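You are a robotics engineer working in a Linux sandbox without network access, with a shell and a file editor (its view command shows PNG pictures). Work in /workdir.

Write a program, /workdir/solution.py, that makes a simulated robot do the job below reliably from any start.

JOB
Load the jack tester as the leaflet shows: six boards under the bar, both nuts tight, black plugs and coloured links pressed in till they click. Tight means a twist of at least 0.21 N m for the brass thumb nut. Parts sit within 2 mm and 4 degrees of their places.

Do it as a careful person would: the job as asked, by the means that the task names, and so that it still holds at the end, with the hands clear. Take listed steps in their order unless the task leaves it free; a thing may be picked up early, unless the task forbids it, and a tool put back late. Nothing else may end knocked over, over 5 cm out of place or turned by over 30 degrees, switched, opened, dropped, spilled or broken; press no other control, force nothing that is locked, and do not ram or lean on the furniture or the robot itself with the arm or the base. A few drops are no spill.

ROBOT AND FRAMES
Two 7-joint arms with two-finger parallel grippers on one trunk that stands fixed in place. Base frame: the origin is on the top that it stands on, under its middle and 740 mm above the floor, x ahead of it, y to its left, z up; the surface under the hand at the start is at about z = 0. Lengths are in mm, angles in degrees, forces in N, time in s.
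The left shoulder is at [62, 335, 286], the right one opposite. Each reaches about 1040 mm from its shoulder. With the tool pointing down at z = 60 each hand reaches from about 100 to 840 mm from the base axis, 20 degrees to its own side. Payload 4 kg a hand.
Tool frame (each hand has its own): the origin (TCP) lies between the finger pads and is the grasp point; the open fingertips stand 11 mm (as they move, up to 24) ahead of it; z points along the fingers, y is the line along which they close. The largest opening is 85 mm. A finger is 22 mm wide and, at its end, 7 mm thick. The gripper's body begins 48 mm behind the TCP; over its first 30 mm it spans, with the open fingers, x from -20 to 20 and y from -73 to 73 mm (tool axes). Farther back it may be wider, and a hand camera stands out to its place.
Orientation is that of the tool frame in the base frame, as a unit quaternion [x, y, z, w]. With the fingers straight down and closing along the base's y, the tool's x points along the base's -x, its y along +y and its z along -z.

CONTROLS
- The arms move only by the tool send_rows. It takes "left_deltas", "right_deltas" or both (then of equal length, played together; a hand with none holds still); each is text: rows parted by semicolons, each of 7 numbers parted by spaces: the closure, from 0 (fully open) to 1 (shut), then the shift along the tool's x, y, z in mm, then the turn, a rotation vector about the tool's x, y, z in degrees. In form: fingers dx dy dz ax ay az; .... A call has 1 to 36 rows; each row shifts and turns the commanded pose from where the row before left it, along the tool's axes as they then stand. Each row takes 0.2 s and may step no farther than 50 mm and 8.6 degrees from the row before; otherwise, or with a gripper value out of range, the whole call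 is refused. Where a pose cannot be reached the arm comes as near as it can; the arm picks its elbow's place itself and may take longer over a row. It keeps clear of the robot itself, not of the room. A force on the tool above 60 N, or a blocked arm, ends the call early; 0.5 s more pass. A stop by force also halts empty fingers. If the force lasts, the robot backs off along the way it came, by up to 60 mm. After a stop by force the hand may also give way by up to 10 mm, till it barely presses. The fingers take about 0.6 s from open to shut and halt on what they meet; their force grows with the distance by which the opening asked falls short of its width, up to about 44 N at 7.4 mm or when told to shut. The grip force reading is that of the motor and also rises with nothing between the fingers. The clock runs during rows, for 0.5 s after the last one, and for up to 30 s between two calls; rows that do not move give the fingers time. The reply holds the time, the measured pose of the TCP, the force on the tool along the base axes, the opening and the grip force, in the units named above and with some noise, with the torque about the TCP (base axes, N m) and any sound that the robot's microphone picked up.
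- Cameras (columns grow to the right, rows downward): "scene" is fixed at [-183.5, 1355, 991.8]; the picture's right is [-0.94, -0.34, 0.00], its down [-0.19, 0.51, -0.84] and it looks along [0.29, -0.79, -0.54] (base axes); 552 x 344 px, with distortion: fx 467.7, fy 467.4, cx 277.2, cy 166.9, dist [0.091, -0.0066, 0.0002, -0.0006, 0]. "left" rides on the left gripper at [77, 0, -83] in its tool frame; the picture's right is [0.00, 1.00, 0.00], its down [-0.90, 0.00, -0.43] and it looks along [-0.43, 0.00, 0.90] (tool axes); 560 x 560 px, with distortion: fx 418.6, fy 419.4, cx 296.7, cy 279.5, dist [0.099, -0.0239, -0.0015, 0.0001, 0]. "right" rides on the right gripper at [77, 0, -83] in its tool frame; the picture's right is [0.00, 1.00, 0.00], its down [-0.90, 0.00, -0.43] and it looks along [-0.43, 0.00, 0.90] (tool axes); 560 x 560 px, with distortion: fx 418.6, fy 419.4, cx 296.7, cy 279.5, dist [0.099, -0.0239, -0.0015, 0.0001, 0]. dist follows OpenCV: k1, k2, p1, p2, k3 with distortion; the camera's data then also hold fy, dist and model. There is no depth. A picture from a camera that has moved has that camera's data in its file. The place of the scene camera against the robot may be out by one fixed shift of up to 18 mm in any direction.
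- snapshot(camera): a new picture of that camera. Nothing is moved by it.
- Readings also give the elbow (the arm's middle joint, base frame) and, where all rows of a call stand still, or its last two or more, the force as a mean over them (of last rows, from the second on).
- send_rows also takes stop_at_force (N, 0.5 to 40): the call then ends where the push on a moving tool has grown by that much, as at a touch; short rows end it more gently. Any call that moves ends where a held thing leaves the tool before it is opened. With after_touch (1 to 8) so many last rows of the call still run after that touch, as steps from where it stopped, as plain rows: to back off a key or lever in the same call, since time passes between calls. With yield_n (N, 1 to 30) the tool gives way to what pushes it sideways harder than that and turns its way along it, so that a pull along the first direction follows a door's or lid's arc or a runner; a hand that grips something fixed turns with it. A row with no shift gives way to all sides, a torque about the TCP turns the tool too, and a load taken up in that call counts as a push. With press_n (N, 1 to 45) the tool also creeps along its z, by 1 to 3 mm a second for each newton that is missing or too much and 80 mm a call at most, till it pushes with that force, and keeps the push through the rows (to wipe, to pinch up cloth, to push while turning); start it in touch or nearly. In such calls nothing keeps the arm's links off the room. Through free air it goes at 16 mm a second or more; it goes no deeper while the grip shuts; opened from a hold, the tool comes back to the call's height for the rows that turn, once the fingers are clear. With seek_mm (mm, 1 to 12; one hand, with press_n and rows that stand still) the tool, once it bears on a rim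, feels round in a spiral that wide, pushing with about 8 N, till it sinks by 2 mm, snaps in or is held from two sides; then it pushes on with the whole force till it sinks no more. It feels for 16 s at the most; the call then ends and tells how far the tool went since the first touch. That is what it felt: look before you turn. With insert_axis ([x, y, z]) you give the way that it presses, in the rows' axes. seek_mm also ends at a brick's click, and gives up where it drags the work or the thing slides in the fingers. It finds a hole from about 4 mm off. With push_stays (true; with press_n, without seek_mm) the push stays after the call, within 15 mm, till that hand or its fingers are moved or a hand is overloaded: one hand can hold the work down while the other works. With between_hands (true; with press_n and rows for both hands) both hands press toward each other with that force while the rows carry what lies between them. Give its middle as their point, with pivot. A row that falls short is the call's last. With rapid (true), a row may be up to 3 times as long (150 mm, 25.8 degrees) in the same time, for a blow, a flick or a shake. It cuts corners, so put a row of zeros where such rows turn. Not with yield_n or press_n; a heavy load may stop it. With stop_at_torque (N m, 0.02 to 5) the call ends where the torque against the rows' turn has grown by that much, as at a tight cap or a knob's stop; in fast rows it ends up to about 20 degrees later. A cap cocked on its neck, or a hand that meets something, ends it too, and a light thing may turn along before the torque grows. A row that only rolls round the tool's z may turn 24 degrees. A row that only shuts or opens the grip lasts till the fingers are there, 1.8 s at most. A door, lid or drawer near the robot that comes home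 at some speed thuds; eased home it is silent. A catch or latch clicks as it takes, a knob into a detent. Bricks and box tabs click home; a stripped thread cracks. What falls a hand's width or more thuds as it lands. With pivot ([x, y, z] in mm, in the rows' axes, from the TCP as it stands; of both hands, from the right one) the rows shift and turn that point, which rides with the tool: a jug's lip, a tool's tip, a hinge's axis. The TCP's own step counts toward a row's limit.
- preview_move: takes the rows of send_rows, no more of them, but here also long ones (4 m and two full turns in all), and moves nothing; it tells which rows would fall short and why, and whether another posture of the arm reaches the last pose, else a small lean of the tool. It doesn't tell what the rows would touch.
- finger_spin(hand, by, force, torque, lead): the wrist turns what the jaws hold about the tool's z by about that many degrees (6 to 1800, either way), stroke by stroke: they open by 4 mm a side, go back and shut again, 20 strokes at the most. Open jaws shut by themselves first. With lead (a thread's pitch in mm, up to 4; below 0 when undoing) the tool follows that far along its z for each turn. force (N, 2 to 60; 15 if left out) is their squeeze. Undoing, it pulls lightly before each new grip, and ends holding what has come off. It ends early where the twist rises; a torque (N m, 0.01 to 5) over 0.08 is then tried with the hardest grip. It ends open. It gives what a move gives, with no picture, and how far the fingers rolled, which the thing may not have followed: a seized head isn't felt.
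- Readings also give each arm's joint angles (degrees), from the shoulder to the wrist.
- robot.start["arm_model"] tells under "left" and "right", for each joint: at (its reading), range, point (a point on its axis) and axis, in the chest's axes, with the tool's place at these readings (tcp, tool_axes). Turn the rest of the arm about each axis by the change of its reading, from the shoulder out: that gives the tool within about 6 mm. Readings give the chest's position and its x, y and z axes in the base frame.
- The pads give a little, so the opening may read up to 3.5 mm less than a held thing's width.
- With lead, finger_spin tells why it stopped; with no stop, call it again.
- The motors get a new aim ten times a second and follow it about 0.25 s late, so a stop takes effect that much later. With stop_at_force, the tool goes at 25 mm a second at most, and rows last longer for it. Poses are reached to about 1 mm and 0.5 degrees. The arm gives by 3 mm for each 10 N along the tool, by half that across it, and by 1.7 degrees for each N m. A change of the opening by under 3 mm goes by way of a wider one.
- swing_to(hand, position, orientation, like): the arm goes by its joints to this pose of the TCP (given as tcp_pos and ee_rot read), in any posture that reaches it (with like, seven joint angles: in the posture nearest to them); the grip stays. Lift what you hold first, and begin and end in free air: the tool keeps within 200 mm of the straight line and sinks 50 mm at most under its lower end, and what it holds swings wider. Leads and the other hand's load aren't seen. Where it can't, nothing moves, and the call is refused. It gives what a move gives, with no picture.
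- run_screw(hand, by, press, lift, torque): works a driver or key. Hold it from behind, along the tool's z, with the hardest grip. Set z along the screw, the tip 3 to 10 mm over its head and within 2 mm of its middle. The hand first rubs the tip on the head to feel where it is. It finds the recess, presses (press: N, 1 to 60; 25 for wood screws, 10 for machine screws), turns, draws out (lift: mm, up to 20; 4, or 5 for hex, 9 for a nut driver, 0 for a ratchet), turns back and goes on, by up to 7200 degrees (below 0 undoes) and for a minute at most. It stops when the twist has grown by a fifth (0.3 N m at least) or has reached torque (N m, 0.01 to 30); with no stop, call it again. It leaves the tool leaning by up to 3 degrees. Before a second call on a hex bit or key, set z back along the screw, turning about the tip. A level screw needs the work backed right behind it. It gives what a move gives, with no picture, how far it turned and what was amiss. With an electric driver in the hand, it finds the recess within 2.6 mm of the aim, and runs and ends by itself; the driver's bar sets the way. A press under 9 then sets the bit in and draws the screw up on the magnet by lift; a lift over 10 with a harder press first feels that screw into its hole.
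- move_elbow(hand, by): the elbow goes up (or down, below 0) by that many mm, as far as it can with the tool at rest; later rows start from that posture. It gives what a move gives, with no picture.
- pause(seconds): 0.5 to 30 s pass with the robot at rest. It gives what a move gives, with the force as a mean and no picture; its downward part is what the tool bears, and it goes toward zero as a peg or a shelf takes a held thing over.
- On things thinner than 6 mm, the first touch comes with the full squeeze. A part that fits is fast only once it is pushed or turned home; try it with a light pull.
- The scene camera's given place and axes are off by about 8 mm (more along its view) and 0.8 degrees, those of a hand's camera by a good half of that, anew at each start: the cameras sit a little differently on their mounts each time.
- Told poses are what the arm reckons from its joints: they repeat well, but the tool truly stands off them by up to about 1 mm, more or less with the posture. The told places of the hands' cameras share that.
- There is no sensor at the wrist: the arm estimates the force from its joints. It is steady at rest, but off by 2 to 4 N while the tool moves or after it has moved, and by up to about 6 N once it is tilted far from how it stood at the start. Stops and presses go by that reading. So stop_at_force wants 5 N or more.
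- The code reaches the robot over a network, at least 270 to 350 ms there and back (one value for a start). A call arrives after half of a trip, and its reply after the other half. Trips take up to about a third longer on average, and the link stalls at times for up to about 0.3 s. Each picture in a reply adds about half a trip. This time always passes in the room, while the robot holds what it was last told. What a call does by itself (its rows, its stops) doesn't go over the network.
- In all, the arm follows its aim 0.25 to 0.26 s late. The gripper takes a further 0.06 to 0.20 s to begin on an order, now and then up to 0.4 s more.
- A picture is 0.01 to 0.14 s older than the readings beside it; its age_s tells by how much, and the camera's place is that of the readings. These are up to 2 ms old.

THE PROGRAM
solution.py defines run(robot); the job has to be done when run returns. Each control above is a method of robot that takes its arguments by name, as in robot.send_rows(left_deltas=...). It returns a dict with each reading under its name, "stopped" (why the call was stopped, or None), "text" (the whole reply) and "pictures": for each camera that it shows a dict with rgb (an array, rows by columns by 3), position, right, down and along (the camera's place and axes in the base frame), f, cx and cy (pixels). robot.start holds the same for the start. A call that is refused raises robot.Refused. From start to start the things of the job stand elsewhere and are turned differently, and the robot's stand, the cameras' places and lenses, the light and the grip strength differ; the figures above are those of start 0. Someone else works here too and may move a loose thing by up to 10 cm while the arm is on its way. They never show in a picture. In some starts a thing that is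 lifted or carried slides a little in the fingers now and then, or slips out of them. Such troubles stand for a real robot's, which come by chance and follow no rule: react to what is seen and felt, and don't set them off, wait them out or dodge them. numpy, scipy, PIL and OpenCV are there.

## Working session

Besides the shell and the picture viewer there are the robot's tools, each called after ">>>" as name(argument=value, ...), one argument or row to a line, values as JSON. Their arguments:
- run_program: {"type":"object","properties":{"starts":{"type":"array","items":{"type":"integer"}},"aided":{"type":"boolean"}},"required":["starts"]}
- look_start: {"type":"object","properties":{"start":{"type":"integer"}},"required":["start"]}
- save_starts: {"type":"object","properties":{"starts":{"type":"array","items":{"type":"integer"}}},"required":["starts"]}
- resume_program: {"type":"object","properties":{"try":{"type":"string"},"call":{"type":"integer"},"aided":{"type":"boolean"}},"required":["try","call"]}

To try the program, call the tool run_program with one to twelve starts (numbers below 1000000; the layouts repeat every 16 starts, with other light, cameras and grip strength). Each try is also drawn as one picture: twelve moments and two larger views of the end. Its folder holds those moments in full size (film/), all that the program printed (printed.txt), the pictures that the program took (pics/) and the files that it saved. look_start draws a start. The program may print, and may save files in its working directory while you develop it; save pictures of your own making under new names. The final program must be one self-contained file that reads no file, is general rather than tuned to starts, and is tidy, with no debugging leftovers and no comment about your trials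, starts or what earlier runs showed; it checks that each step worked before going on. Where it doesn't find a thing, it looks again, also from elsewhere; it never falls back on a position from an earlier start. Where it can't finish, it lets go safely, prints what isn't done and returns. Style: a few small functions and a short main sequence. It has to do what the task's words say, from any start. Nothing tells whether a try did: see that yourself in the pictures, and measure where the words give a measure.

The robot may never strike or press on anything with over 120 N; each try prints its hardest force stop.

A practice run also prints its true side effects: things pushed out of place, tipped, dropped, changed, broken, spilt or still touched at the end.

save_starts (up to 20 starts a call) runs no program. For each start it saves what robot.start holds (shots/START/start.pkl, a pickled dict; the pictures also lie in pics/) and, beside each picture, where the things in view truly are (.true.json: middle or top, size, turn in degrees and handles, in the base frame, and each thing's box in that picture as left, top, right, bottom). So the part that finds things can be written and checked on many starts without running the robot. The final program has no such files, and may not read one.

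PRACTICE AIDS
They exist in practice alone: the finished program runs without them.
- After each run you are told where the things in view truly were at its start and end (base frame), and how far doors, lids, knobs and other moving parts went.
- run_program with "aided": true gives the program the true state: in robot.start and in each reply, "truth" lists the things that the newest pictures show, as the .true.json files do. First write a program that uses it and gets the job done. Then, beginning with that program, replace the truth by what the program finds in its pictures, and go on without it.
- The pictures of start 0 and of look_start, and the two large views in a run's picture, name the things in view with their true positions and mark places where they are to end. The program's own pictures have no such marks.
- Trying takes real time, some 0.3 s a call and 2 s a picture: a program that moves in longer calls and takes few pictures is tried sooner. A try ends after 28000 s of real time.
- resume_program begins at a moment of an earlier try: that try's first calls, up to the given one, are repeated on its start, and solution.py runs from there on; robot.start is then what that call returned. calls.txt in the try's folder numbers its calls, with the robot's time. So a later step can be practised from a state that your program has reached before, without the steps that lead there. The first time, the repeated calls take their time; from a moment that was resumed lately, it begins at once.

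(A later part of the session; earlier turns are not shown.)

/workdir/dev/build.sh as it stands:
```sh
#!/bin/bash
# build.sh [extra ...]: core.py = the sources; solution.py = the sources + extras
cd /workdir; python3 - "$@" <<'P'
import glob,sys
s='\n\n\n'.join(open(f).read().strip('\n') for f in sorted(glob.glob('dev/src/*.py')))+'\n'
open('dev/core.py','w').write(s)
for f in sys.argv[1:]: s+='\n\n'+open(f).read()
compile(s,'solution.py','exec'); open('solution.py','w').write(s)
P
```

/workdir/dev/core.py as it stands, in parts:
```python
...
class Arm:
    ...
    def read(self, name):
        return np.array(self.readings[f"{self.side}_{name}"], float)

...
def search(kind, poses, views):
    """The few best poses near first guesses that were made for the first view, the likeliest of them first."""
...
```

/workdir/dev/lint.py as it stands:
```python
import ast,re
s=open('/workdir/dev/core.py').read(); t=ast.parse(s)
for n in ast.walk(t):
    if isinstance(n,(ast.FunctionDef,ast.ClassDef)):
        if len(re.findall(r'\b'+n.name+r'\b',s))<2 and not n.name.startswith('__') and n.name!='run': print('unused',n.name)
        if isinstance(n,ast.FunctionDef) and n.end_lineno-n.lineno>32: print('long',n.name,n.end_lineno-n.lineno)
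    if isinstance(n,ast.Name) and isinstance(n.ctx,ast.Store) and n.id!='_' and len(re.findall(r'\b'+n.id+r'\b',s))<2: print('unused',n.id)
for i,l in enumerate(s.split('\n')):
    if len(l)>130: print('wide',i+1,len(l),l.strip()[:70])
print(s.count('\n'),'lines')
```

>>> run_program(
  starts=[270,269],
)

```text
start 270: the program ran to its end; ended at 2359 s after 875 calls; force stops 0; side effects: none; picture: runs/045_start270/film.png
truly, at the start (base frame, mm): jack board middle [172.0, 901.0, 9.0], turned 77.0 degrees; jack board middle [127.0, 660.0, 9.0], turned -70.0 degrees; jack board middle [438.0, 887.0, 9.0], turned -175.0 degrees; jack board middle [141.0, 725.0, 9.0], turned 116.0 degrees; jack board middle [464.0, 734.0, 9.0], turned -1.0 degrees; jack board middle [295.0, 750.0, 15.0], turned -14.0 degrees; clamp bar middle [455.0, 495.0, 21.0], turned -90.0 degrees; brass thumb nut middle [267.0, 159.0, 8.0], turned -113.0 degrees; black test plug middle [165.0, 559.0, 7.0], turned 84.0 degrees; black test plug middle [462.0, 251.0, 7.0], turned -62.0 degrees; black test plug middle [443.0, 122.0, 7.0], turned -63.0 degrees; black test plug middle [320.0, 197.0, 25.0], turned -100.0 degrees; red link plug middle [105.0, 439.0, 20.0], turned -158.0 degrees; yellow link plug middle [128.0, 251.0, 20.0], turned -103.0 degrees; blue link plug middle [404.0, 488.0, 20.0], turned 63.0 degrees; red crank handle middle [315.0, -23.0, 24.0], turned -90.0 degrees
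truly, at the end (base frame, mm): jack board middle [289.0, 435.0, 45.0], turned -90.0 degrees; jack board middle [289.0, 475.0, 45.0], turned -89.0 degrees; jack board middle [289.0, 395.0, 45.0], turned -90.0 degrees; jack board middle [289.0, 515.0, 45.0], turned -91.0 degrees; jack board middle [289.0, 595.0, 45.0], turned -90.0 degrees; jack board middle [289.0, 555.0, 45.0], turned -90.0 degrees; clamp bar middle [297.0, 495.0, 50.0], turned -90.0 degrees; brass thumb nut middle [297.0, 353.0, 62.0], turned 40.0 degrees; brass thumb nut middle [297.0, 637.0, 62.0], turned -38.0 degrees; black test plug middle [297.0, 515.0, 62.0], turned 51.0 degrees; black test plug middle [297.0, 435.0, 62.0], turned -126.0 degrees; black test plug middle [297.0, 475.0, 62.0], turned -171.0 degrees; black test plug middle [297.0, 396.0, 62.0], turned 177.0 degrees; black test plug middle [297.0, 555.0, 62.0], turned -162.0 degrees; black test plug middle [297.0, 595.0, 62.0], turned -23.0 degrees; red link plug middle [360.0, 585.0, 43.0], turned -90.0 degrees
The tester is loaded.
real 1721 s, cpu 122 s

start 269: the program ran to its end; ended at 2414 s after 914 calls; force stops 0; side effects: none; picture: runs/045_start269/film.png
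truly, at the start (base frame, mm): jack board middle [84.0, 667.0, 9.0], turned -149.0 degrees; jack board middle [361.0, 681.0, 15.0], turned -113.0 degrees; jack board middle [222.0, 547.0, 9.0], turned 179.0 degrees; jack board middle [325.0, 815.0, 9.0], turned -117.0 degrees; jack board middle [262.0, 724.0, 14.0], turned 50.0 degrees; jack board middle [416.0, 786.0, 9.0], turned -34.0 degrees; clamp bar middle [455.0, 395.0, 21.0], turned -90.0 degrees; brass thumb nut middle [280.0, 215.0, 14.0], turned -180.0 degrees; brass thumb nut middle [191.0, 120.0, 8.0], turned -56.0 degrees; black test plug middle [509.0, 72.0, 7.0], turned 75.0 degrees; black test plug middle [373.0, 213.0, 14.0], turned 69.0 degrees; black test plug middle [111.0, 166.0, 7.0], turned -44.0 degrees; black test plug middle [616.0, 194.0, 7.0], turned -167.0 degrees; black test plug middle [230.0, 18.0, 18.0], turned 25.0 degrees; black test plug middle [565.0, 128.0, 7.0], turned -18.0 degrees; red link plug middle [362.0, 50.0, 20.0], turned -116.0 degrees
truly, at the end (base frame, mm): jack board middle [289.0, 415.0, 45.0], turned -90.0 degrees; jack board middle [289.0, 495.0, 45.0], turned -90.0 degrees; jack board middle [289.0, 295.0, 45.0], turned -90.0 degrees; jack board middle [289.0, 455.0, 45.0], turned -90.0 degrees; jack board middle [289.0, 375.0, 45.0], turned -89.0 degrees; jack board middle [289.0, 335.0, 45.0], turned -90.0 degrees; clamp bar middle [297.0, 395.0, 50.0], turned -90.0 degrees; brass thumb nut middle [297.0, 253.0, 62.0], turned 106.0 degrees; brass thumb nut middle [297.0, 537.0, 62.0], turned 43.0 degrees; black test plug middle [297.0, 375.0, 62.0], turned -162.0 degrees; black test plug middle [297.0, 495.0, 62.0], turned 86.0 degrees; black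 test plug middle [297.0, 335.0, 62.0], turned -143.0 degrees; black test plug middle [297.0, 295.0, 62.0], turned -92.0 degrees; black test plug middle [297.0, 415.0, 62.0], turned -154.0 degrees; black test plug middle [297.0, 455.0, 62.0], turned 179.0 degrees; red link plug middle [360.0, 485.0, 43.0], turned -90.0 degrees
The tester is loaded.
real 1797 s, cpu 142 s
```

```bash
cd /workdir/dev; ./build.sh; python3 lint.py; python3 - <<'E'
import re
for s in (270,269):
    L=open(f'/workdir/runs/045_start{s}/trace.txt').read().split('\n')
    for l in L:
        m=re.search(r'F=\[([^\]]*)\]',l)
        if 'PRINT' in l or ' finge ' in l or (m and sum(float(x)**2 for x in m.group(1).split(','))**.5>30):
            print(s,re.sub(r'q=\[[^\]]*\]','',l)[:330])
E
```

```text
2126 lines
270 306 [499+35.2] finge l {'by': 600,'force': 20,'torque': 0.29,'lead': 1.25} t=738.8 p=[296.9,636.9,81.2] F=[-2.6,0.2,0.6] gap=41.5/0.1  fingers rolled: 600.0 | strokes: 5
270 312 [539+34.6] finge l {'by': 600,'force': 20,'torque': 0.29,'lead': 1.25} t=792.8 p=[296.6,636.4,80.5] F=[-2.5,-0.3,0.8] gap=41.5/0.0  fingers rolled: 600.0 | strokes: 5
270 318 [578+49.6] finge l {'by': 600,'force': 20,'torque': 0.29,'lead': 1.25} t=855.2 p=[296.6,636.9,80.5] F=[-2.8,0.0,0.0] gap=41.5/0.0  fingers rolled: 600.0 | strokes: 5
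270 320 [629+43.5] finge l {'by': 600,'force': 20,'torque': 0.29,'lead': 1.25} t=898.3 p=[296.3,636.6,81.4] F=[-1.2,0.5,-1.9] gap=41.5/0.0  fingers rolled: 379.0 | strokes: 5 | stopped: the twist at the wrist rose to the torque asked for
270 392 [772+28.4] finge l {'by': 600,'force': 20,'torque': 0.29,'lead': 1.25} t=1097.9 p=[296.7,352.9,80.0] F=[-2.1,0.5,1.2] gap=41.3/0.0  fingers rolled: 600.0 | strokes: 5
270 398 [804+28.4] finge l {'by': 600,'force': 20,'torque': 0.29,'lead': 1.25} t=1153.2 p=[297.0,352.4,80.7] F=[-2.5,0.7,-1.1] gap=41.3/0.1  fingers rolled: 600.0 | strokes: 5
270 404 [835+45.1] finge l {'by': 600,'force': 20,'torque': 0.29,'lead': 1.25} t=1217.2 p=[296.7,353.3,80.9] F=[-2.3,0.7,-0.7] gap=41.3/0.1  fingers rolled: 600.0 | strokes: 5
270 410 [884+41.5] finge l {'by': 600,'force': 20,'torque': 0.29,'lead': 1.25} t=1264.5 p=[296.7,353.0,80.8] F=[-2.5,1.6,-0.7] gap=41.5/0.0  fingers rolled: 343.0 | strokes: 5 | stopped: the twist at the wrist rose to the torque asked for
270       # PRINT Trying again: the fingers did not get the plug.
270       # PRINT Trying again: the plug slipped out of the fingers.
270       # PRINT The tester is loaded.
269       # PRINT Trying again: the board slipped out of the fingers.
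269       # PRINT Trying again: no board is where one was expected.
269       # PRINT Trying again: the nut slipped out of the fingers.
269 375 [602+30.4] finge l {'by': 600,'force': 20,'torque': 0.29,'lead': 1.25} t=865.4 p=[297.0,537.4,80.9] F=[1.1,1.1,0.3] gap=41.5/0.1  fingers rolled: 600.0 | strokes: 5
269 381 [637+34.9] finge l {'by': 600,'force': 20,'torque': 0.29,'lead': 1.25} t=928.7 p=[297.3,537.2,80.3] F=[0.5,1.8,-1.2] gap=41.5/0.0  fingers rolled: 600.0 | strokes: 5
269 387 [676+42.1] finge l {'by': 600,'force': 20,'torque': 0.29,'lead': 1.25} t=982.9 p=[297.2,536.9,80.9] F=[0.5,2.1,-3.2] gap=41.5/0.2  fingers rolled: 600.0 | strokes: 5
269 389 [719+35.7] finge l {'by': 600,'force': 20,'torque': 0.29,'lead': 1.25} t=1025.0 p=[297.1,537.1,81.4] F=[-0.3,-0.6,-1.1] gap=41.5/0.1  fingers rolled: 354.0 | strokes: 5 | stopped: the twist at the wrist rose to the torque asked for
269 449 [846+27.0] finge l {'by': 600,'force': 20,'torque': 0.29,'lead': 1.25} t=1207.9 p=[297.5,253.2,80.6] F=[0.3,2.6,-1.9] gap=41.2/0.2  fingers rolled: 600.0 | strokes: 5
269 455 [877+29.1] finge l {'by': 600,'force': 20,'torque': 0.29,'lead': 1.25} t=1262.3 p=[296.8,253.6,79.9] F=[1.6,-1.9,0.1] gap=41.2/0.0  fingers rolled: 600.0 | strokes: 5
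269 461 [910+47.8] finge l {'by': 600,'force': 20,'torque': 0.29,'lead': 1.25} t=1325.5 p=[297.2,253.7,80.9] F=[0.3,0.7,-0.3] gap=41.2/0.1  fingers rolled: 600.0 | strokes: 5
269 464 [959+38.5] finge l {'by': 600,'force': 20,'torque': 0.29,'lead': 1.25} t=1367.8 p=[296.9,253.3,81.8] F=[1.4,0.9,-2.5] gap=41.5/0.0  fingers rolled: 343.0 | strokes: 5 | stopped: the twist at the wrist rose to the torque asked for
269       # PRINT Trying again: the plug slipped out of the fingers.
269       # PRINT Trying again: no plug is where one was expected.
269       # PRINT The tester is loaded.
```

```bash
cd /workdir/dev; cp -r src ../keep/src_046; cp ../solution.py ../keep/solution_046.py; cmp core.py ../solution.py && echo clean; tail -15 ../solution.py
```

```text
clean


def run(robot):
    cell = Cell(robot)
    try:
        survey(cell, learn_station(cell))
        for seats in cell.steps:
            do_step(cell, seats)
        print("The tester is loaded.")
    except Setback as setback:
        missing = [seat.kind.name for seats in cell.steps for seat in seats if not seat.part]
        print(f"Not done, because {setback}:", ", ".join(missing) if cell.steps else "everything")
    for arm in cell.arms:
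        with suppress(Setback):
            cell.park(arm)
```

>>> run_program(
  starts=[272,273,274,276,278,279,281,283,284,285,286,287],
)

```text
start 272: the program ran to its end; ended at 2650 s after 992 calls; force stops 0; side effects: none; picture: runs/046_start272/film.png
truly, at the start (base frame, mm): jack board middle [370.0, 186.0, 15.0], turned -15.0 degrees; jack board middle [272.0, 264.0, 15.0], turned -79.0 degrees; jack board middle [217.0, 321.0, 14.0], turned -106.0 degrees; jack board middle [171.0, -56.0, 9.0], turned -70.0 degrees; jack board middle [409.0, 327.0, 13.0], turned -152.0 degrees; jack board middle [280.0, 386.0, 9.0], turned 135.0 degrees; clamp bar middle [486.0, -59.0, 8.0], turned -87.0 degrees; brass thumb nut middle [487.0, -295.0, 8.0], turned 119.0 degrees; brass thumb nut middle [206.0, -203.0, 14.0], turned 72.0 degrees; black test plug middle [90.0, -46.0, 7.0], turned -71.0 degrees; black test plug middle [91.0, -166.0, 7.0], turned 153.0 degrees; black test plug middle [445.0, -303.0, 6.0], turned 90.0 degrees; black test plug middle [480.0, -245.0, 7.0], turned -110.0 degrees; black test plug middle [218.0, -107.0, 7.0], turned 100.0 degrees; black test plug middle [413.0, -54.0, 7.0], turned 167.0 degrees; blue link plug middle [406.0, -141.0, 20.0], turned 110.0 degrees
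truly, at the end (base frame, mm): jack board middle [289.0, 55.0, 45.0], turned -90.0 degrees; jack board middle [289.0, 15.0, 45.0], turned -90.0 degrees; jack board middle [289.0, -65.0, 45.0], turned -90.0 degrees; jack board middle [289.0, 95.0, 45.0], turned -90.0 degrees; jack board middle [289.0, -25.0, 45.0], turned -90.0 degrees; jack board middle [289.0, -105.0, 45.0], turned -89.0 degrees; clamp bar middle [297.0, -5.0, 50.0], turned -90.0 degrees; brass thumb nut middle [297.0, 137.0, 62.0], turned 152.0 degrees; brass thumb nut middle [297.0, -147.0, 62.0], turned -157.0 degrees; black test plug middle [297.0, -65.0, 62.0], turned 89.0 degrees; black test plug middle [297.0, 55.0, 62.0], turned -136.0 degrees; black test plug middle [297.0, 15.0, 62.0], turned 62.0 degrees; black test plug middle [297.0, 95.0, 62.0], turned -123.0 degrees; black test plug middle [297.0, -25.0, 62.0], turned 62.0 degrees; black test plug middle [297.0, -105.0, 62.0], turned 13.0 degrees; red link plug middle [360.0, 85.0, 43.0], turned 90.0 degrees
Trying again: the fingers did not get the board.
Trying again: no board is where one was expected.
Trying again: the bar slipped out of the fingers.
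Trying again: the yellow link slipped out of the fingers.
Trying again: no yellow link is where one was expected.
The tester is loaded.

start 273: the program ran to its end; ended at 3152 s after 1228 calls; force stops 0; side effects: none; picture: runs/046_start273/film.png
truly, at the start (base frame, mm): jack board middle [473.0, 268.0, 9.0], turned -154.0 degrees; jack board middle [258.0, 270.0, 15.0], turned 169.0 degrees; jack board middle [431.0, 386.0, 9.0], turned 109.0 degrees; jack board middle [172.0, 105.0, 9.0], turned 166.0 degrees; jack board middle [71.0, 153.0, 9.0], turned -20.0 degrees; jack board middle [479.0, 200.0, 9.0], turned 3.0 degrees; clamp bar middle [455.0, -5.0, 21.0], turned -90.0 degrees; brass thumb nut middle [168.0, -131.0, 8.0], turned 55.0 degrees; brass thumb nut middle [183.0, -330.0, 8.0], turned 147.0 degrees; black test plug middle [494.0, -79.0, 8.0], turned -93.0 degrees; black test plug middle [152.0, -6.0, 7.0], turned -111.0 degrees; black test plug middle [210.0, -192.0, 7.0], turned -105.0 degrees; black test plug middle [449.0, -277.0, 6.0], turned 1.0 degrees; black test plug middle [480.0, -239.0, 7.0], turned -73.0 degrees; black test plug middle [439.0, -192.0, 7.0], turned -122.0 degrees; red link plug middle [100.0, -253.0, 20.0], turned -134.0 degrees
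truly, at the end (base frame, mm): jack board middle [289.0, 55.0, 45.0], turned -90.0 degrees; jack board middle [289.0, -65.0, 45.0], turned -90.0 degrees; jack board middle [289.0, -25.0, 45.0], turned -90.0 degrees; jack board middle [289.0, 95.0, 45.0], turned -90.0 degrees; jack board middle [289.0, -105.0, 45.0], turned -91.0 degrees; jack board middle [289.0, 15.0, 45.0], turned -89.0 degrees; clamp bar middle [297.0, -5.0, 50.0], turned -90.0 degrees; brass thumb nut middle [297.0, 137.0, 62.0], turned 80.0 degrees; brass thumb nut middle [297.0, -147.0, 62.0], turned -136.0 degrees; black test plug middle [297.0, -65.0, 62.0], turned 23.0 degrees; black test plug middle [297.0, -25.0, 62.0], turned -123.0 degrees; black test plug middle [297.0, 95.0, 62.0], turned -179.0 degrees; black test plug middle [297.0, 15.0, 62.0], turned 65.0 degrees; black test plug middle [297.0, 55.0, 62.0], turned 154.0 degrees; black test plug middle [297.0, -105.0, 62.0], turned -113.0 degrees; red link plug middle [360.0, 85.0, 43.0], turned -90.0 degrees
Trying again: no board is where one was expected.
Trying again: no board is where one was expected.
Trying again: the fingers did not get the board.
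Trying again: no nut is where one was expected.
Trying again: no nut is where one was expected.
Trying again: the fingers did not get the nut.
Trying again: no nut is where one was expected.
Trying again: the fingers did not get the plug.
Trying again: there is no way to put the plug down.
Trying again: no plug is where one was expected.
Trying again: the fingers did not get the plug.
Trying again: the fingers did not get the yellow link.
Trying again: the fingers did not get the yellow link.
Trying again: the fingers did not get the red link.
The tester is loaded.

start 274: the program ran to its end; ended at 2341 s after 888 calls; force stops 0; side effects: none; picture: runs/046_start274/film.png
truly, at the start (base frame, mm): jack board middle [111.0, 213.0, 9.0], turned -1.0 degrees; jack board middle [300.0, 306.0, 15.0], turned 147.0 degrees; jack board middle [482.0, 316.0, 9.0], turned -180.0 degrees; jack board middle [483.0, 468.0, 9.0], turned 70.0 degrees; jack board middle [435.0, 382.0, 13.0], turned -26.0 degrees; jack board middle [383.0, 508.0, 9.0], turned -171.0 degrees; clamp bar middle [455.0, 95.0, 21.0], turned -90.0 degrees; brass thumb nut middle [409.0, -22.0, 8.0], turned -48.0 degrees; brass thumb nut middle [408.0, 105.0, 8.0], turned 117.0 degrees; black test plug middle [436.0, -241.0, 6.0], turned -135.0 degrees; black test plug middle [135.0, -78.0, 7.0], turned -61.0 degrees; black test plug middle [446.0, -100.0, 7.0], turned 38.0 degrees; black test plug middle [532.0, -175.0, 7.0], turned -155.0 degrees; black test plug middle [118.0, 5.0, 7.0], turned 67.0 degrees; black test plug middle [278.0, -249.0, 6.0], turned -91.0 degrees; red link plug middle [408.0, -74.0, 7.0], turned 0.0 degrees
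truly, at the end (base frame, mm): jack board middle [289.0, -5.0, 45.0], turned -89.0 degrees; jack board middle [289.0, 35.0, 45.0], turned -90.0 degrees; jack board middle [289.0, 155.0, 45.0], turned -90.0 degrees; jack board middle [289.0, 115.0, 45.0], turned -90.0 degrees; jack board middle [289.0, 75.0, 45.0], turned -91.0 degrees; jack board middle [289.0, 195.0, 45.0], turned -89.0 degrees; clamp bar middle [297.0, 94.0, 50.0], turned -90.0 degrees; brass thumb nut middle [297.0, -47.0, 62.0], turned -64.0 degrees; brass thumb nut middle [297.0, 237.0, 62.0], turned 116.0 degrees; black test plug middle [297.0, 75.0, 62.0], turned -41.0 degrees; black test plug middle [297.0, 115.0, 62.0], turned 151.0 degrees; black test plug middle [297.0, 195.0, 62.0], turned -125.0 degrees; black test plug middle [297.0, 35.0, 62.0], turned -166.0 degrees; black test plug middle [297.0, 155.0, 63.0], turned -122.0 degrees; black test plug middle [297.0, -5.0, 62.0], turned -45.0 degrees; red link plug middle [360.0, 185.0, 43.0], turned -90.0 degrees
Trying again: no place to look from.
Trying again: the yellow link slipped out of the fingers.
Trying again: no yellow link is where one was expected.
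The tester is loaded.

start 276: the program ran to its end; ended at 2243 s after 843 calls; force stops 0; side effects: none; picture: runs/046_start276/film.png
truly, at the start (base frame, mm): jack board middle [126.0, 191.0, 9.0], turned 23.0 degrees; jack board middle [252.0, 307.0, 9.0], turned -180.0 degrees; jack board middle [422.0, 46.0, 12.0], turned 159.0 degrees; jack board middle [480.0, 110.0, 9.0], turned 171.0 degrees; clamp bar middle [483.0, -160.0, 12.0], turned 88.0 degrees; brass thumb nut middle [192.0, -359.0, 8.0], turned -131.0 degrees; brass thumb nut middle [443.0, -381.0, 8.0], turned -133.0 degrees; black test plug middle [209.0, -88.0, 7.0], turned -103.0 degrees; black test plug middle [177.0, -445.0, 7.0], turned 85.0 degrees; black test plug middle [296.0, -286.0, 14.0], turned -31.0 degrees; black test plug middle [442.0, -302.0, 6.0], turned -168.0 degrees; black test plug middle [544.0, -359.0, 7.0], turned -130.0 degrees; red link plug middle [166.0, -302.0, 20.0], turned 122.0 degrees; yellow link plug middle [409.0, -481.0, 15.0], turned 49.0 degrees; blue link plug middle [405.0, -220.0, 20.0], turned -59.0 degrees; black push rivet middle [370.0, -497.0, 12.0], turned -90.0 degrees
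truly, at the end (base frame, mm): jack board middle [289.0, -165.0, 45.0], turned -90.0 degrees; jack board middle [289.0, -205.0, 45.0], turned -90.0 degrees; jack board middle [289.0, -5.0, 45.0], turned -90.0 degrees; jack board middle [289.0, -84.0, 45.0], turned -90.0 degrees; jack board middle [289.0, -45.0, 45.0], turned -90.0 degrees; jack board middle [289.0, -125.0, 45.0], turned -90.0 degrees; clamp bar middle [297.0, -104.0, 50.0], turned 90.0 degrees; brass thumb nut middle [297.0, -247.0, 62.0], turned -136.0 degrees; brass thumb nut middle [297.0, 37.0, 62.0], turned -81.0 degrees; black test plug middle [297.0, -125.0, 62.0], turned 136.0 degrees; black test plug middle [297.0, -45.0, 62.0], turned -144.0 degrees; black test plug middle [297.0, -5.0, 62.0], turned 166.0 degrees; black test plug middle [297.0, -205.0, 62.0], turned -158.0 degrees; black test plug middle [297.0, -165.0, 62.0], turned 84.0 degrees; black test plug middle [297.0, -84.0, 62.0], turned -145.0 degrees; red link plug middle [360.0, -15.0, 43.0], turned 90.0 degrees
The tester is loaded.

start 278: the program ran to its end; ended at 2366 s after 879 calls; force stops 0; side effects: none; picture: runs/046_start278/film.png
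truly, at the start (base frame, mm): jack board middle [386.0, 369.0, 9.0], turned -6.0 degrees; jack board middle [303.0, 253.0, 15.0], turned -47.0 degrees; jack board middle [295.0, 356.0, 9.0], turned 29.0 degrees; jack board middle [86.0, 205.0, 9.0], turned 25.0 degrees; jack board middle [480.0, 223.0, 9.0], turned 153.0 degrees; jack board middle [473.0, 294.0, 9.0], turned 141.0 degrees; clamp bar middle [455.0, -5.0, 21.0], turned -90.0 degrees; brass thumb nut middle [205.0, -119.0, 8.0], turned -37.0 degrees; brass thumb nut middle [175.0, -316.0, 8.0], turned 176.0 degrees; black test plug middle [238.0, -190.0, 7.0], turned 91.0 degrees; black test plug middle [160.0, 68.0, 7.0], turned -111.0 degrees; black test plug middle [156.0, -269.0, 7.0], turned -110.0 degrees; black test plug middle [362.0, -336.0, 7.0], turned 96.0 degrees; black test plug middle [399.0, -134.0, 7.0], turned 167.0 degrees; red link plug middle [441.0, -246.0, 7.0], turned -150.0 degrees; yellow link plug middle [502.0, -20.0, 20.0], turned 35.0 degrees
truly, at the end (base frame, mm): jack board middle [289.0, 15.0, 45.0], turned -90.0 degrees; jack board middle [289.0, -25.0, 45.0], turned -90.0 degrees; jack board middle [289.0, -65.0, 45.0], turned -90.0 degrees; jack board middle [289.0, -105.0, 45.0], turned -89.0 degrees; jack board middle [289.0, 55.0, 45.0], turned -90.0 degrees; jack board middle [289.0, 95.0, 45.0], turned -90.0 degrees; clamp bar middle [297.0, -5.0, 50.0], turned -90.0 degrees; brass thumb nut middle [297.0, 137.0, 62.0], turned -20.0 degrees; brass thumb nut middle [297.0, -147.0, 62.0], turned 139.0 degrees; black test plug middle [297.0, 95.0, 62.0], turned -127.0 degrees; black test plug middle [297.0, -65.0, 62.0], turned 87.0 degrees; black test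 plug middle [297.0, 55.0, 62.0], turned -139.0 degrees; black test plug middle [297.0, 15.0, 62.0], turned 107.0 degrees; black test plug middle [297.0, -25.0, 62.0], turned 78.0 degrees; black test plug middle [297.0, -105.0, 62.0], turned -25.0 degrees; red link plug middle [360.0, 85.0, 43.0], turned -90.0 degrees
The tester is loaded.

start 279: the program ran to its end; ended at 2278 s after 835 calls; force stops 0; side effects: none; picture: runs/046_start279/film.png
truly, at the start (base frame, mm): jack board middle [376.0, 328.0, 13.0], turned -174.0 degrees; jack board middle [137.0, 103.0, 9.0], turned 173.0 degrees; jack board middle [478.0, 269.0, 9.0], turned -160.0 degrees; jack board middle [408.0, 146.0, 9.0], turned -171.0 degrees; jack board middle [272.0, 203.0, 15.0], turned -143.0 degrees; clamp bar middle [455.0, -5.0, 21.0], turned -90.0 degrees; brass thumb nut middle [210.0, -202.0, 11.0], turned 175.0 degrees; brass thumb nut middle [180.0, -336.0, 8.0], turned 38.0 degrees; black test plug middle [496.0, -71.0, 7.0], turned 148.0 degrees; black test plug middle [131.0, -99.0, 7.0], turned -97.0 degrees; black test plug middle [500.0, -298.0, 7.0], turned -50.0 degrees; black test plug middle [383.0, -185.0, 7.0], turned -117.0 degrees; black test plug middle [161.0, 30.0, 7.0], turned -109.0 degrees; black test plug middle [121.0, -231.0, 7.0], turned 111.0 degrees; red link plug middle [266.0, -356.0, 20.0], turned 117.0 degrees; yellow link plug middle [491.0, -206.0, 20.0], turned -59.0 degrees
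truly, at the end (base frame, mm): jack board middle [289.0, 15.0, 45.0], turned -90.0 degrees; jack board middle [289.0, -65.0, 45.0], turned -90.0 degrees; jack board middle [289.0, -105.0, 45.0], turned -90.0 degrees; jack board middle [289.0, 55.0, 45.0], turned -90.0 degrees; jack board middle [289.0, -25.0, 45.0], turned -90.0 degrees; jack board middle [289.0, 95.0, 45.0], turned -90.0 degrees; clamp bar middle [297.0, -5.0, 50.0], turned -90.0 degrees; brass thumb nut middle [297.0, 137.0, 62.0], turned -76.0 degrees; brass thumb nut middle [297.0, -147.0, 62.0], turned 35.0 degrees; black test plug middle [297.0, -65.0, 62.0], turned -151.0 degrees; black test plug middle [297.0, -25.0, 62.0], turned 102.0 degrees; black test plug middle [297.0, 55.0, 62.0], turned -144.0 degrees; black test plug middle [297.0, -105.0, 62.0], turned -100.0 degrees; black test plug middle [297.0, 15.0, 62.0], turned -168.0 degrees; black test plug middle [297.0, 95.0, 62.0], turned 166.0 degrees; red link plug middle [360.0, 85.0, 43.0], turned -90.0 degrees
The tester is loaded.

start 281: the program ran to its end; ended at 3262 s after 1238 calls; force stops 0; side effects: none; picture: runs/046_start281/film.png
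truly, at the start (base frame, mm): jack board middle [292.0, 206.0, 15.0], turned 66.0 degrees; jack board middle [190.0, 293.0, 9.0], turned -65.0 degrees; jack board middle [100.0, 37.0, 9.0], turned 57.0 degrees; jack board middle [116.0, 167.0, 9.0], turned -179.0 degrees; jack board middle [386.0, 223.0, 14.0], turned -150.0 degrees; clamp bar middle [463.0, 110.0, 15.0], turned 94.0 degrees; brass thumb nut middle [456.0, -195.0, 13.0], turned -107.0 degrees; black test plug middle [376.0, -286.0, 18.0], turned 107.0 degrees; black test plug middle [108.0, -450.0, 7.0], turned -79.0 degrees; black test plug middle [540.0, -365.0, 7.0], turned -11.0 degrees; black test plug middle [584.0, -398.0, 7.0], turned 10.0 degrees; black test plug middle [479.0, -426.0, 7.0], turned 82.0 degrees; yellow link plug middle [198.0, -347.0, 7.0], turned 146.0 degrees; blue link plug middle [451.0, -283.0, 20.0], turned 82.0 degrees; black push rivet middle [370.0, -497.0, 12.0], turned -90.0 degrees; long black pawl middle [319.0, -488.0, 19.0], turned -50.0 degrees
truly, at the end (base frame, mm): jack board middle [289.0, -5.0, 45.0], turned -90.0 degrees; jack board middle [289.0, -125.0, 45.0], turned -90.0 degrees; jack board middle [289.0, -45.0, 45.0], turned -90.0 degrees; jack board middle [289.0, -205.0, 45.0], turned -90.0 degrees; jack board middle [289.0, -165.0, 45.0], turned -90.0 degrees; jack board middle [289.0, -85.0, 45.0], turned -89.0 degrees; clamp bar middle [297.0, -105.0, 50.0], turned 90.0 degrees; brass thumb nut middle [297.0, 37.0, 62.0], turned -126.0 degrees; black test plug middle [297.0, -125.0, 62.0], turned 94.0 degrees; black test plug middle [297.0, -85.0, 62.0], turned -133.0 degrees; black test plug middle [297.0, -5.0, 62.0], turned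 -123.0 degrees; black test plug middle [298.0, -205.0, 62.0], turned -50.0 degrees; black test plug middle [297.0, -165.0, 62.0], turned -91.0 degrees; black test plug middle [297.0, -45.0, 62.0], turned 9.0 degrees; red link plug middle [360.0, -15.0, 43.0], turned 90.0 degrees; yellow link plug middle [360.0, -105.0, 43.0], turned 90.0 degrees
Trying again: the board is not seen in its place.
Trying again: the fingers did not get the plug.
Trying again: no plug is where one was expected.
Trying again: there is no way to put the yellow link down.
Trying again: there is no way to put the yellow link down.
Trying again: there is no way to put the yellow link down.
Trying again: there is no way to put the yellow link down.
Trying again: there is no way to put the yellow link down.
Trying again: there is no way to put the yellow link down.
Trying again: there is no way to put the yellow link down.
The tester is loaded.

start 283: the program ran to its end; ended at 2410 s after 927 calls; force stops 0; side effects: none; picture: runs/046_start283/film.png
truly, at the start (base frame, mm): jack board middle [401.0, 621.0, 14.0], turned -72.0 degrees; jack board middle [329.0, 486.0, 14.0], turned -92.0 degrees; jack board middle [325.0, 697.0, 9.0], turned 152.0 degrees; jack board middle [182.0, 363.0, 9.0], turned 140.0 degrees; clamp bar middle [485.0, 133.0, 7.0], turned -89.0 degrees; brass thumb nut middle [442.0, -60.0, 8.0], turned -79.0 degrees; brass thumb nut middle [175.0, -16.0, 8.0], turned -135.0 degrees; black test plug middle [225.0, 189.0, 7.0], turned -159.0 degrees; black test plug middle [260.0, -3.0, 25.0], turned 80.0 degrees; black test plug middle [277.0, 115.0, 7.0], turned 112.0 degrees; black test plug middle [104.0, 13.0, 7.0], turned 15.0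 degrees; black test plug middle [442.0, 127.0, 6.0], turned 51.0 degrees; black test plug middle [414.0, 258.0, 8.0], turned 56.0 degrees; red link plug middle [194.0, 61.0, 7.0], turned 108.0 degrees; yellow link plug middle [155.0, 191.0, 20.0], turned -140.0 degrees; blue link plug middle [55.0, 82.0, 20.0], turned -75.0 degrees
truly, at the end (base frame, mm): jack board middle [289.0, 316.0, 45.0], turned -90.0 degrees; jack board middle [289.0, 275.0, 45.0], turned -90.0 degrees; jack board middle [289.0, 395.0, 45.0], turned -90.0 degrees; jack board middle [289.0, 235.0, 45.0], turned -90.0 degrees; jack board middle [289.0, 355.0, 45.0], turned -90.0 degrees; jack board middle [289.0, 196.0, 45.0], turned -90.0 degrees; clamp bar middle [297.0, 296.0, 50.0], turned -90.0 degrees; brass thumb nut middle [297.0, 437.0, 62.0], turned -37.0 degrees; brass thumb nut middle [297.0, 153.0, 62.0], turned -168.0 degrees; black test plug middle [297.0, 235.0, 62.0], turned -166.0 degrees; black test plug middle [297.0, 395.0, 62.0], turned 141.0 degrees; black test plug middle [297.0, 196.0, 62.0], turned 53.0 degrees; black test plug middle [297.0, 275.0, 62.0], turned -158.0 degrees; black test plug middle [297.0, 316.0, 62.0], turned 123.0 degrees; black test plug middle [297.0, 355.0, 62.0], turned 142.0 degrees; red link plug middle [360.0, 385.0, 43.0], turned -90.0 degrees
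The tester is loaded.

start 284: the program ran to its end; ended at 2589 s after 978 calls; force stops 0; side effects: none; picture: runs/046_start284/film.png
truly, at the start (base frame, mm): jack board middle [225.0, 93.0, 15.0], turned 105.0 degrees; jack board middle [108.0, 193.0, 9.0], turned -8.0 degrees; jack board middle [122.0, 58.0, 9.0], turned 33.0 degrees; jack board middle [25.0, -142.0, 9.0], turned -145.0 degrees; jack board middle [134.0, -56.0, 9.0], turned 33.0 degrees; jack board middle [439.0, 66.0, 9.0], turned -152.0 degrees; clamp bar middle [405.0, -155.0, 21.0], turned -90.0 degrees; brass thumb nut middle [149.0, -375.0, 8.0], turned -106.0 degrees; brass thumb nut middle [447.0, -114.0, 8.0], turned 13.0 degrees; black test plug middle [402.0, -404.0, 7.0], turned 137.0 degrees; black test plug middle [143.0, -142.0, 7.0], turned 139.0 degrees; black test plug middle [437.0, -474.0, 7.0], turned -6.0 degrees; black test plug middle [443.0, -155.0, 7.0], turned -170.0 degrees; black test plug middle [-21.0, -316.0, 7.0], turned -148.0 degrees; red link plug middle [415.0, -351.0, 20.0], turned -53.0 degrees; yellow link plug middle [164.0, -189.0, 20.0], turned -170.0 degrees
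truly, at the end (base frame, mm): jack board middle [239.0, -95.0, 45.0], turned -90.0 degrees; jack board middle [239.0, -255.0, 45.0], turned -90.0 degrees; jack board middle [239.0, -135.0, 45.0], turned -90.0 degrees; jack board middle [240.0, -215.0, 45.0], turned -90.0 degrees; jack board middle [239.0, -175.0, 45.0], turned -90.0 degrees; jack board middle [239.0, -55.0, 45.0], turned -90.0 degrees; clamp bar middle [247.0, -155.0, 50.0], turned -90.0 degrees; brass thumb nut middle [247.0, -297.0, 62.0], turned 20.0 degrees; brass thumb nut middle [247.0, -13.0, 62.0], turned 17.0 degrees; black test plug middle [247.0, -175.0, 62.0], turned -179.0 degrees; black test plug middle [247.0, -135.0, 62.0], turned -163.0 degrees; black test plug middle [247.0, -55.0, 62.0], turned -133.0 degrees; black test plug middle [248.0, -215.0, 62.0], turned -99.0 degrees; black test plug middle [247.0, -255.0, 62.0], turned 26.0 degrees; black test plug middle [247.0, -95.0, 62.0], turned -138.0 degrees; red link plug middle [310.0, -65.0, 43.0], turned 90.0 degrees
Trying again: the fingers did not get the nut.
Trying again: no nut is where one was expected.
The tester is loaded.

start 285: the program ran to its end; ended at 2498 s after 947 calls; force stops 0; side effects: none; picture: runs/046_start285/film.png
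truly, at the start (base frame, mm): jack board middle [84.0, 667.0, 9.0], turned -149.0 degrees; jack board middle [361.0, 681.0, 15.0], turned -113.0 degrees; jack board middle [222.0, 547.0, 9.0], turned 179.0 degrees; jack board middle [325.0, 815.0, 9.0], turned -117.0 degrees; jack board middle [262.0, 724.0, 14.0], turned 50.0 degrees; jack board middle [416.0, 786.0, 9.0], turned -34.0 degrees; clamp bar middle [455.0, 395.0, 21.0], turned -90.0 degrees; brass thumb nut middle [191.0, 120.0, 8.0], turned -56.0 degrees; black test plug middle [509.0, 72.0, 7.0], turned 75.0 degrees; black test plug middle [373.0, 213.0, 14.0], turned 69.0 degrees; black test plug middle [616.0, 194.0, 7.0], turned -167.0 degrees; black test plug middle [230.0, 18.0, 18.0], turned 25.0 degrees; black test plug middle [565.0, 128.0, 7.0], turned -18.0 degrees; red link plug middle [362.0, 50.0, 20.0], turned -116.0 degrees; yellow link plug middle [404.0, 254.0, 20.0], turned -116.0 degrees; blue link plug middle [194.0, 187.0, 20.0], turned -93.0 degrees
truly, at the end (base frame, mm): jack board middle [289.0, 375.0, 45.0], turned -90.0 degrees; jack board middle [289.0, 455.0, 45.0], turned -90.0 degrees; jack board middle [289.0, 335.0, 45.0], turned -90.0 degrees; jack board middle [289.0, 415.0, 45.0], turned -90.0 degrees; jack board middle [289.0, 295.0, 45.0], turned -90.0 degrees; jack board middle [289.0, 495.0, 45.0], turned -90.0 degrees; clamp bar middle [297.0, 396.0, 50.0], turned -90.0 degrees; brass thumb nut middle [297.0, 253.0, 62.0], turned 109.0 degrees; brass thumb nut middle [297.0, 537.0, 62.0], turned 32.0 degrees; black test plug middle [297.0, 335.0, 62.0], turned 70.0 degrees; black test plug middle [297.0, 455.0, 62.0], turned -9.0 degrees; black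 test plug middle [297.0, 296.0, 62.0], turned -18.0 degrees; black test plug middle [297.0, 375.0, 62.0], turned -138.0 degrees; black test plug middle [297.0, 416.0, 62.0], turned -130.0 degrees; black test plug middle [297.0, 495.0, 62.0], turned -122.0 degrees; red link plug middle [360.0, 485.0, 43.0], turned -90.0 degrees
Trying again: the plug slipped out of the fingers.
Trying again: no plug is where one was expected.
Trying again: the plug slipped out of the fingers.
The tester is loaded.

start 286: the program ran to its end; ended at 2561 s after 938 calls; force stops 0; side effects: none; picture: runs/046_start286/film.png
truly, at the start (base frame, mm): jack board middle [172.0, 901.0, 9.0], turned 77.0 degrees; jack board middle [127.0, 660.0, 9.0], turned -70.0 degrees; jack board middle [438.0, 887.0, 9.0], turned -175.0 degrees; jack board middle [141.0, 725.0, 9.0], turned 116.0 degrees; jack board middle [464.0, 734.0, 9.0], turned -1.0 degrees; jack board middle [295.0, 750.0, 15.0], turned -14.0 degrees; clamp bar middle [455.0, 495.0, 21.0], turned -90.0 degrees; brass thumb nut middle [209.0, 219.0, 11.0], turned -16.0 degrees; brass thumb nut middle [267.0, 159.0, 8.0], turned -113.0 degrees; black test plug middle [165.0, 559.0, 7.0], turned 84.0 degrees; black test plug middle [63.0, 223.0, 7.0], turned -38.0 degrees; black test plug middle [462.0, 251.0, 7.0], turned -62.0 degrees; black test plug middle [443.0, 122.0, 7.0], turned -63.0 degrees; black test plug middle [320.0, 197.0, 25.0], turned -100.0 degrees; red link plug middle [105.0, 439.0, 20.0], turned -158.0 degrees; red crank handle middle [315.0, -23.0, 24.0], turned -90.0 degrees
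truly, at the end (base frame, mm): jack board middle [289.0, 395.0, 45.0], turned -90.0 degrees; jack board middle [289.0, 475.0, 45.0], turned -90.0 degrees; jack board middle [289.0, 435.0, 45.0], turned -90.0 degrees; jack board middle [289.0, 515.0, 45.0], turned -90.0 degrees; jack board middle [289.0, 595.0, 45.0], turned -90.0 degrees; jack board middle [289.0, 555.0, 45.0], turned -90.0 degrees; clamp bar middle [297.0, 495.0, 50.0], turned -90.0 degrees; brass thumb nut middle [297.0, 353.0, 62.0], turned 68.0 degrees; brass thumb nut middle [297.0, 637.0, 62.0], turned -46.0 degrees; black test plug middle [297.0, 555.0, 62.0], turned 74.0 degrees; black test plug middle [297.0, 435.0, 62.0], turned -126.0 degrees; black test plug middle [297.0, 515.0, 62.0], turned 68.0 degrees; black test plug middle [298.0, 395.0, 62.0], turned -174.0 degrees; black test plug middle [297.0, 595.0, 62.0], turned -140.0 degrees; black test plug middle [297.0, 475.0, 62.0], turned 114.0 degrees; red link plug middle [360.0, 585.0, 43.0], turned -90.0 degrees
Trying again: the nut slipped out of the fingers.
Trying again: the plug does not come free.
Trying again: the plug did not go in.
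Trying again: the plug does not come free.
The tester is loaded.

start 287: the program ran to its end; ended at 2182 s after 839 calls; force stops 0; side effects: none; picture: runs/046_start287/film.png
truly, at the start (base frame, mm): jack board middle [164.0, 431.0, 9.0], turned -41.0 degrees; jack board middle [286.0, 291.0, 15.0], turned 17.0 degrees; jack board middle [377.0, 296.0, 15.0], turned 15.0 degrees; jack board middle [284.0, 358.0, 15.0], turned 26.0 degrees; jack board middle [456.0, 319.0, 9.0], turned 30.0 degrees; clamp bar middle [455.0, 95.0, 21.0], turned -90.0 degrees; brass thumb nut middle [432.0, -198.0, 11.0], turned -82.0 degrees; brass thumb nut middle [241.0, -250.0, 8.0], turned -117.0 degrees; black test plug middle [443.0, -100.0, 7.0], turned -109.0 degrees; black test plug middle [122.0, -253.0, 7.0], turned 97.0 degrees; black test plug middle [124.0, 13.0, 7.0], turned -77.0 degrees; black test plug middle [199.0, -171.0, 7.0], turned -16.0 degrees; black test plug middle [190.0, 20.0, 7.0], turned -5.0 degrees; red link plug middle [126.0, -172.0, 20.0], turned 150.0 degrees; yellow link plug middle [384.0, -255.0, 20.0], turned -81.0 degrees; blue link plug middle [147.0, 75.0, 20.0], turned 67.0 degrees
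truly, at the end (base frame, mm): jack board middle [289.0, 36.0, 45.0], turned -90.0 degrees; jack board middle [289.0, 195.0, 45.0], turned -90.0 degrees; jack board middle [289.0, -5.0, 45.0], turned -90.0 degrees; jack board middle [289.0, 115.0, 45.0], turned -90.0 degrees; jack board middle [289.0, 75.0, 45.0], turned -90.0 degrees; jack board middle [289.0, 155.0, 45.0], turned -91.0 degrees; clamp bar middle [297.0, 95.0, 50.0], turned -90.0 degrees; brass thumb nut middle [297.0, -47.0, 62.0], turned -120.0 degrees; brass thumb nut middle [297.0, 237.0, 62.0], turned -79.0 degrees; black test plug middle [297.0, -5.0, 62.0], turned 72.0 degrees; black test plug middle [297.0, 195.0, 62.0], turned -174.0 degrees; black test plug middle [297.0, 75.0, 62.0], turned 120.0 degrees; black test plug middle [297.0, 115.0, 62.0], turned 147.0 degrees; black test plug middle [297.0, 36.0, 62.0], turned 43.0 degrees; black test plug middle [297.0, 155.0, 62.0], turned 166.0 degrees; red link plug middle [360.0, 185.0, 43.0], turned -90.0 degrees
The tester is loaded.
```

```bash
cd /workdir/dev; cat ends.py; timeout 400 python3 ends.py 046
```

```text
"""ends.py BATCH: last picture of each clean run + measured misfit of all parts from the last three pictures"""
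from data import *
ims=[]
for d in sorted(glob.glob(f'/workdir/runs/{sys.argv[1]}_*')):
    run=os.path.basename(d); cell,V=rebuilt(run,5); views=[V[n] for n in sorted(V)[-3:]]
    for v in views: cell.anchored(v)
    out={}
    for s in sum(cell.steps[2:],[]):
        cover=cell.cover(s.part); f=judged(s.kind,fit(s.kind.shape,s.part.pose,views,cover,(3,3,3,4,4,5)),views,cover)
        out.setdefault(s.kind.name,[]).append(np.r_[s.misfit(f.pose),-f.score])
    print(run[9:],' | '.join(f"{k[:6]} "+' '.join(f'{abs(x):.1f}' for x in np.max(v,0)) for k,v in out.items()),flush=True)
    ims.append(draw(views[-1],[],1,(carry(cell.tester,np.array([(0,0,50.)]))[0],175),run[9:],400))
show(ims,4)
272 nut 0.4 0.2 1.5 0.8 | plug 0.5 0.6 1.0 0.8 | blue l 0.2 0.3 0.6 0.6 | yellow 0.2 0.8 1.0 0.8 | red li 0.2 0.3 1.4 0.8
273 nut 0.3 0.7 1.7 0.7 | plug 0.8 0.9 0.8 0.8 | blue l 0.2 0.4 1.2 0.7 | yellow 0.2 0.7 1.1 0.7 | red li 0.2 0.2 1.0 0.7
274 nut 0.3 0.3 1.4 0.8 | plug 0.4 0.6 1.4 0.7 | blue l 0.2 0.3 0.8 0.7 | yellow 0.1 0.4 1.1 0.8 | red li 0.5 0.3 0.8 0.7
276 nut 0.4 0.4 2.4 0.8 | plug 0.5 0.6 0.7 0.9 | blue l 0.3 0.8 2.4 0.8 | yellow 0.2 0.8 0.8 0.8 | red li 0.4 0.5 0.9 0.8
278 nut 0.6 0.2 1.3 0.9 | plug 0.7 0.5 1.0 0.8 | blue l 0.5 0.2 1.2 0.8 | yellow 0.7 0.5 0.5 0.8 | red li 1.0 0.1 0.7 0.8
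279 nut 0.2 0.7 1.3 0.9 | plug 0.6 0.9 0.9 0.8 | blue l 0.3 0.1 0.6 0.8 | yellow 0.1 0.0 0.3 0.8 | red li 0.2 0.0 1.1 0.8
281 nut 0.4 0.2 1.1 0.9 | plug 0.5 0.6 0.9 0.9 | blue l 0.1 0.4 0.8 0.7 | yellow 0.3 0.5 0.4 0.8 | red li 0.4 0.1 1.1 0.8
283 nut 0.6 0.2 1.5 0.8 | plug 0.5 0.4 1.3 0.8 | blue l 0.3 0.0 0.6 0.8 | yellow 0.3 0.2 0.8 0.8 | red li 0.3 0.0 0.8 0.8
284 nut 0.2 0.0 1.8 0.6 | plug 0.6 0.4 1.6 0.9 | blue l 0.2 0.2 0.2 0.8 | yellow 0.2 0.5 0.8 0.7 | red li 0.3 0.3 0.7 0.8
285 nut 0.7 1.4 1.3 0.9 | plug 0.5 1.0 1.1 0.8 | blue l 0.6 0.1 1.3 0.8 | yellow 0.6 0.7 0.8 0.8 | red li 0.3 0.0 1.4 0.8
286 nut 0.2 0.2 1.1 0.9 | plug 0.5 0.7 0.8 0.9 | blue l 0.2 0.1 1.8 0.8 | yellow 0.2 0.1 0.8 0.8 | red li 0.0 0.0 1.0 0.8
287 nut 0.2 0.4 1.3 0.8 | plug 0.5 0.6 0.4 0.9 | blue l 0.5 0.4 0.5 0.8 | yellow 0.1 1.0 1.3 0.7 | red li 0.3 0.1 0.5 0.8
```

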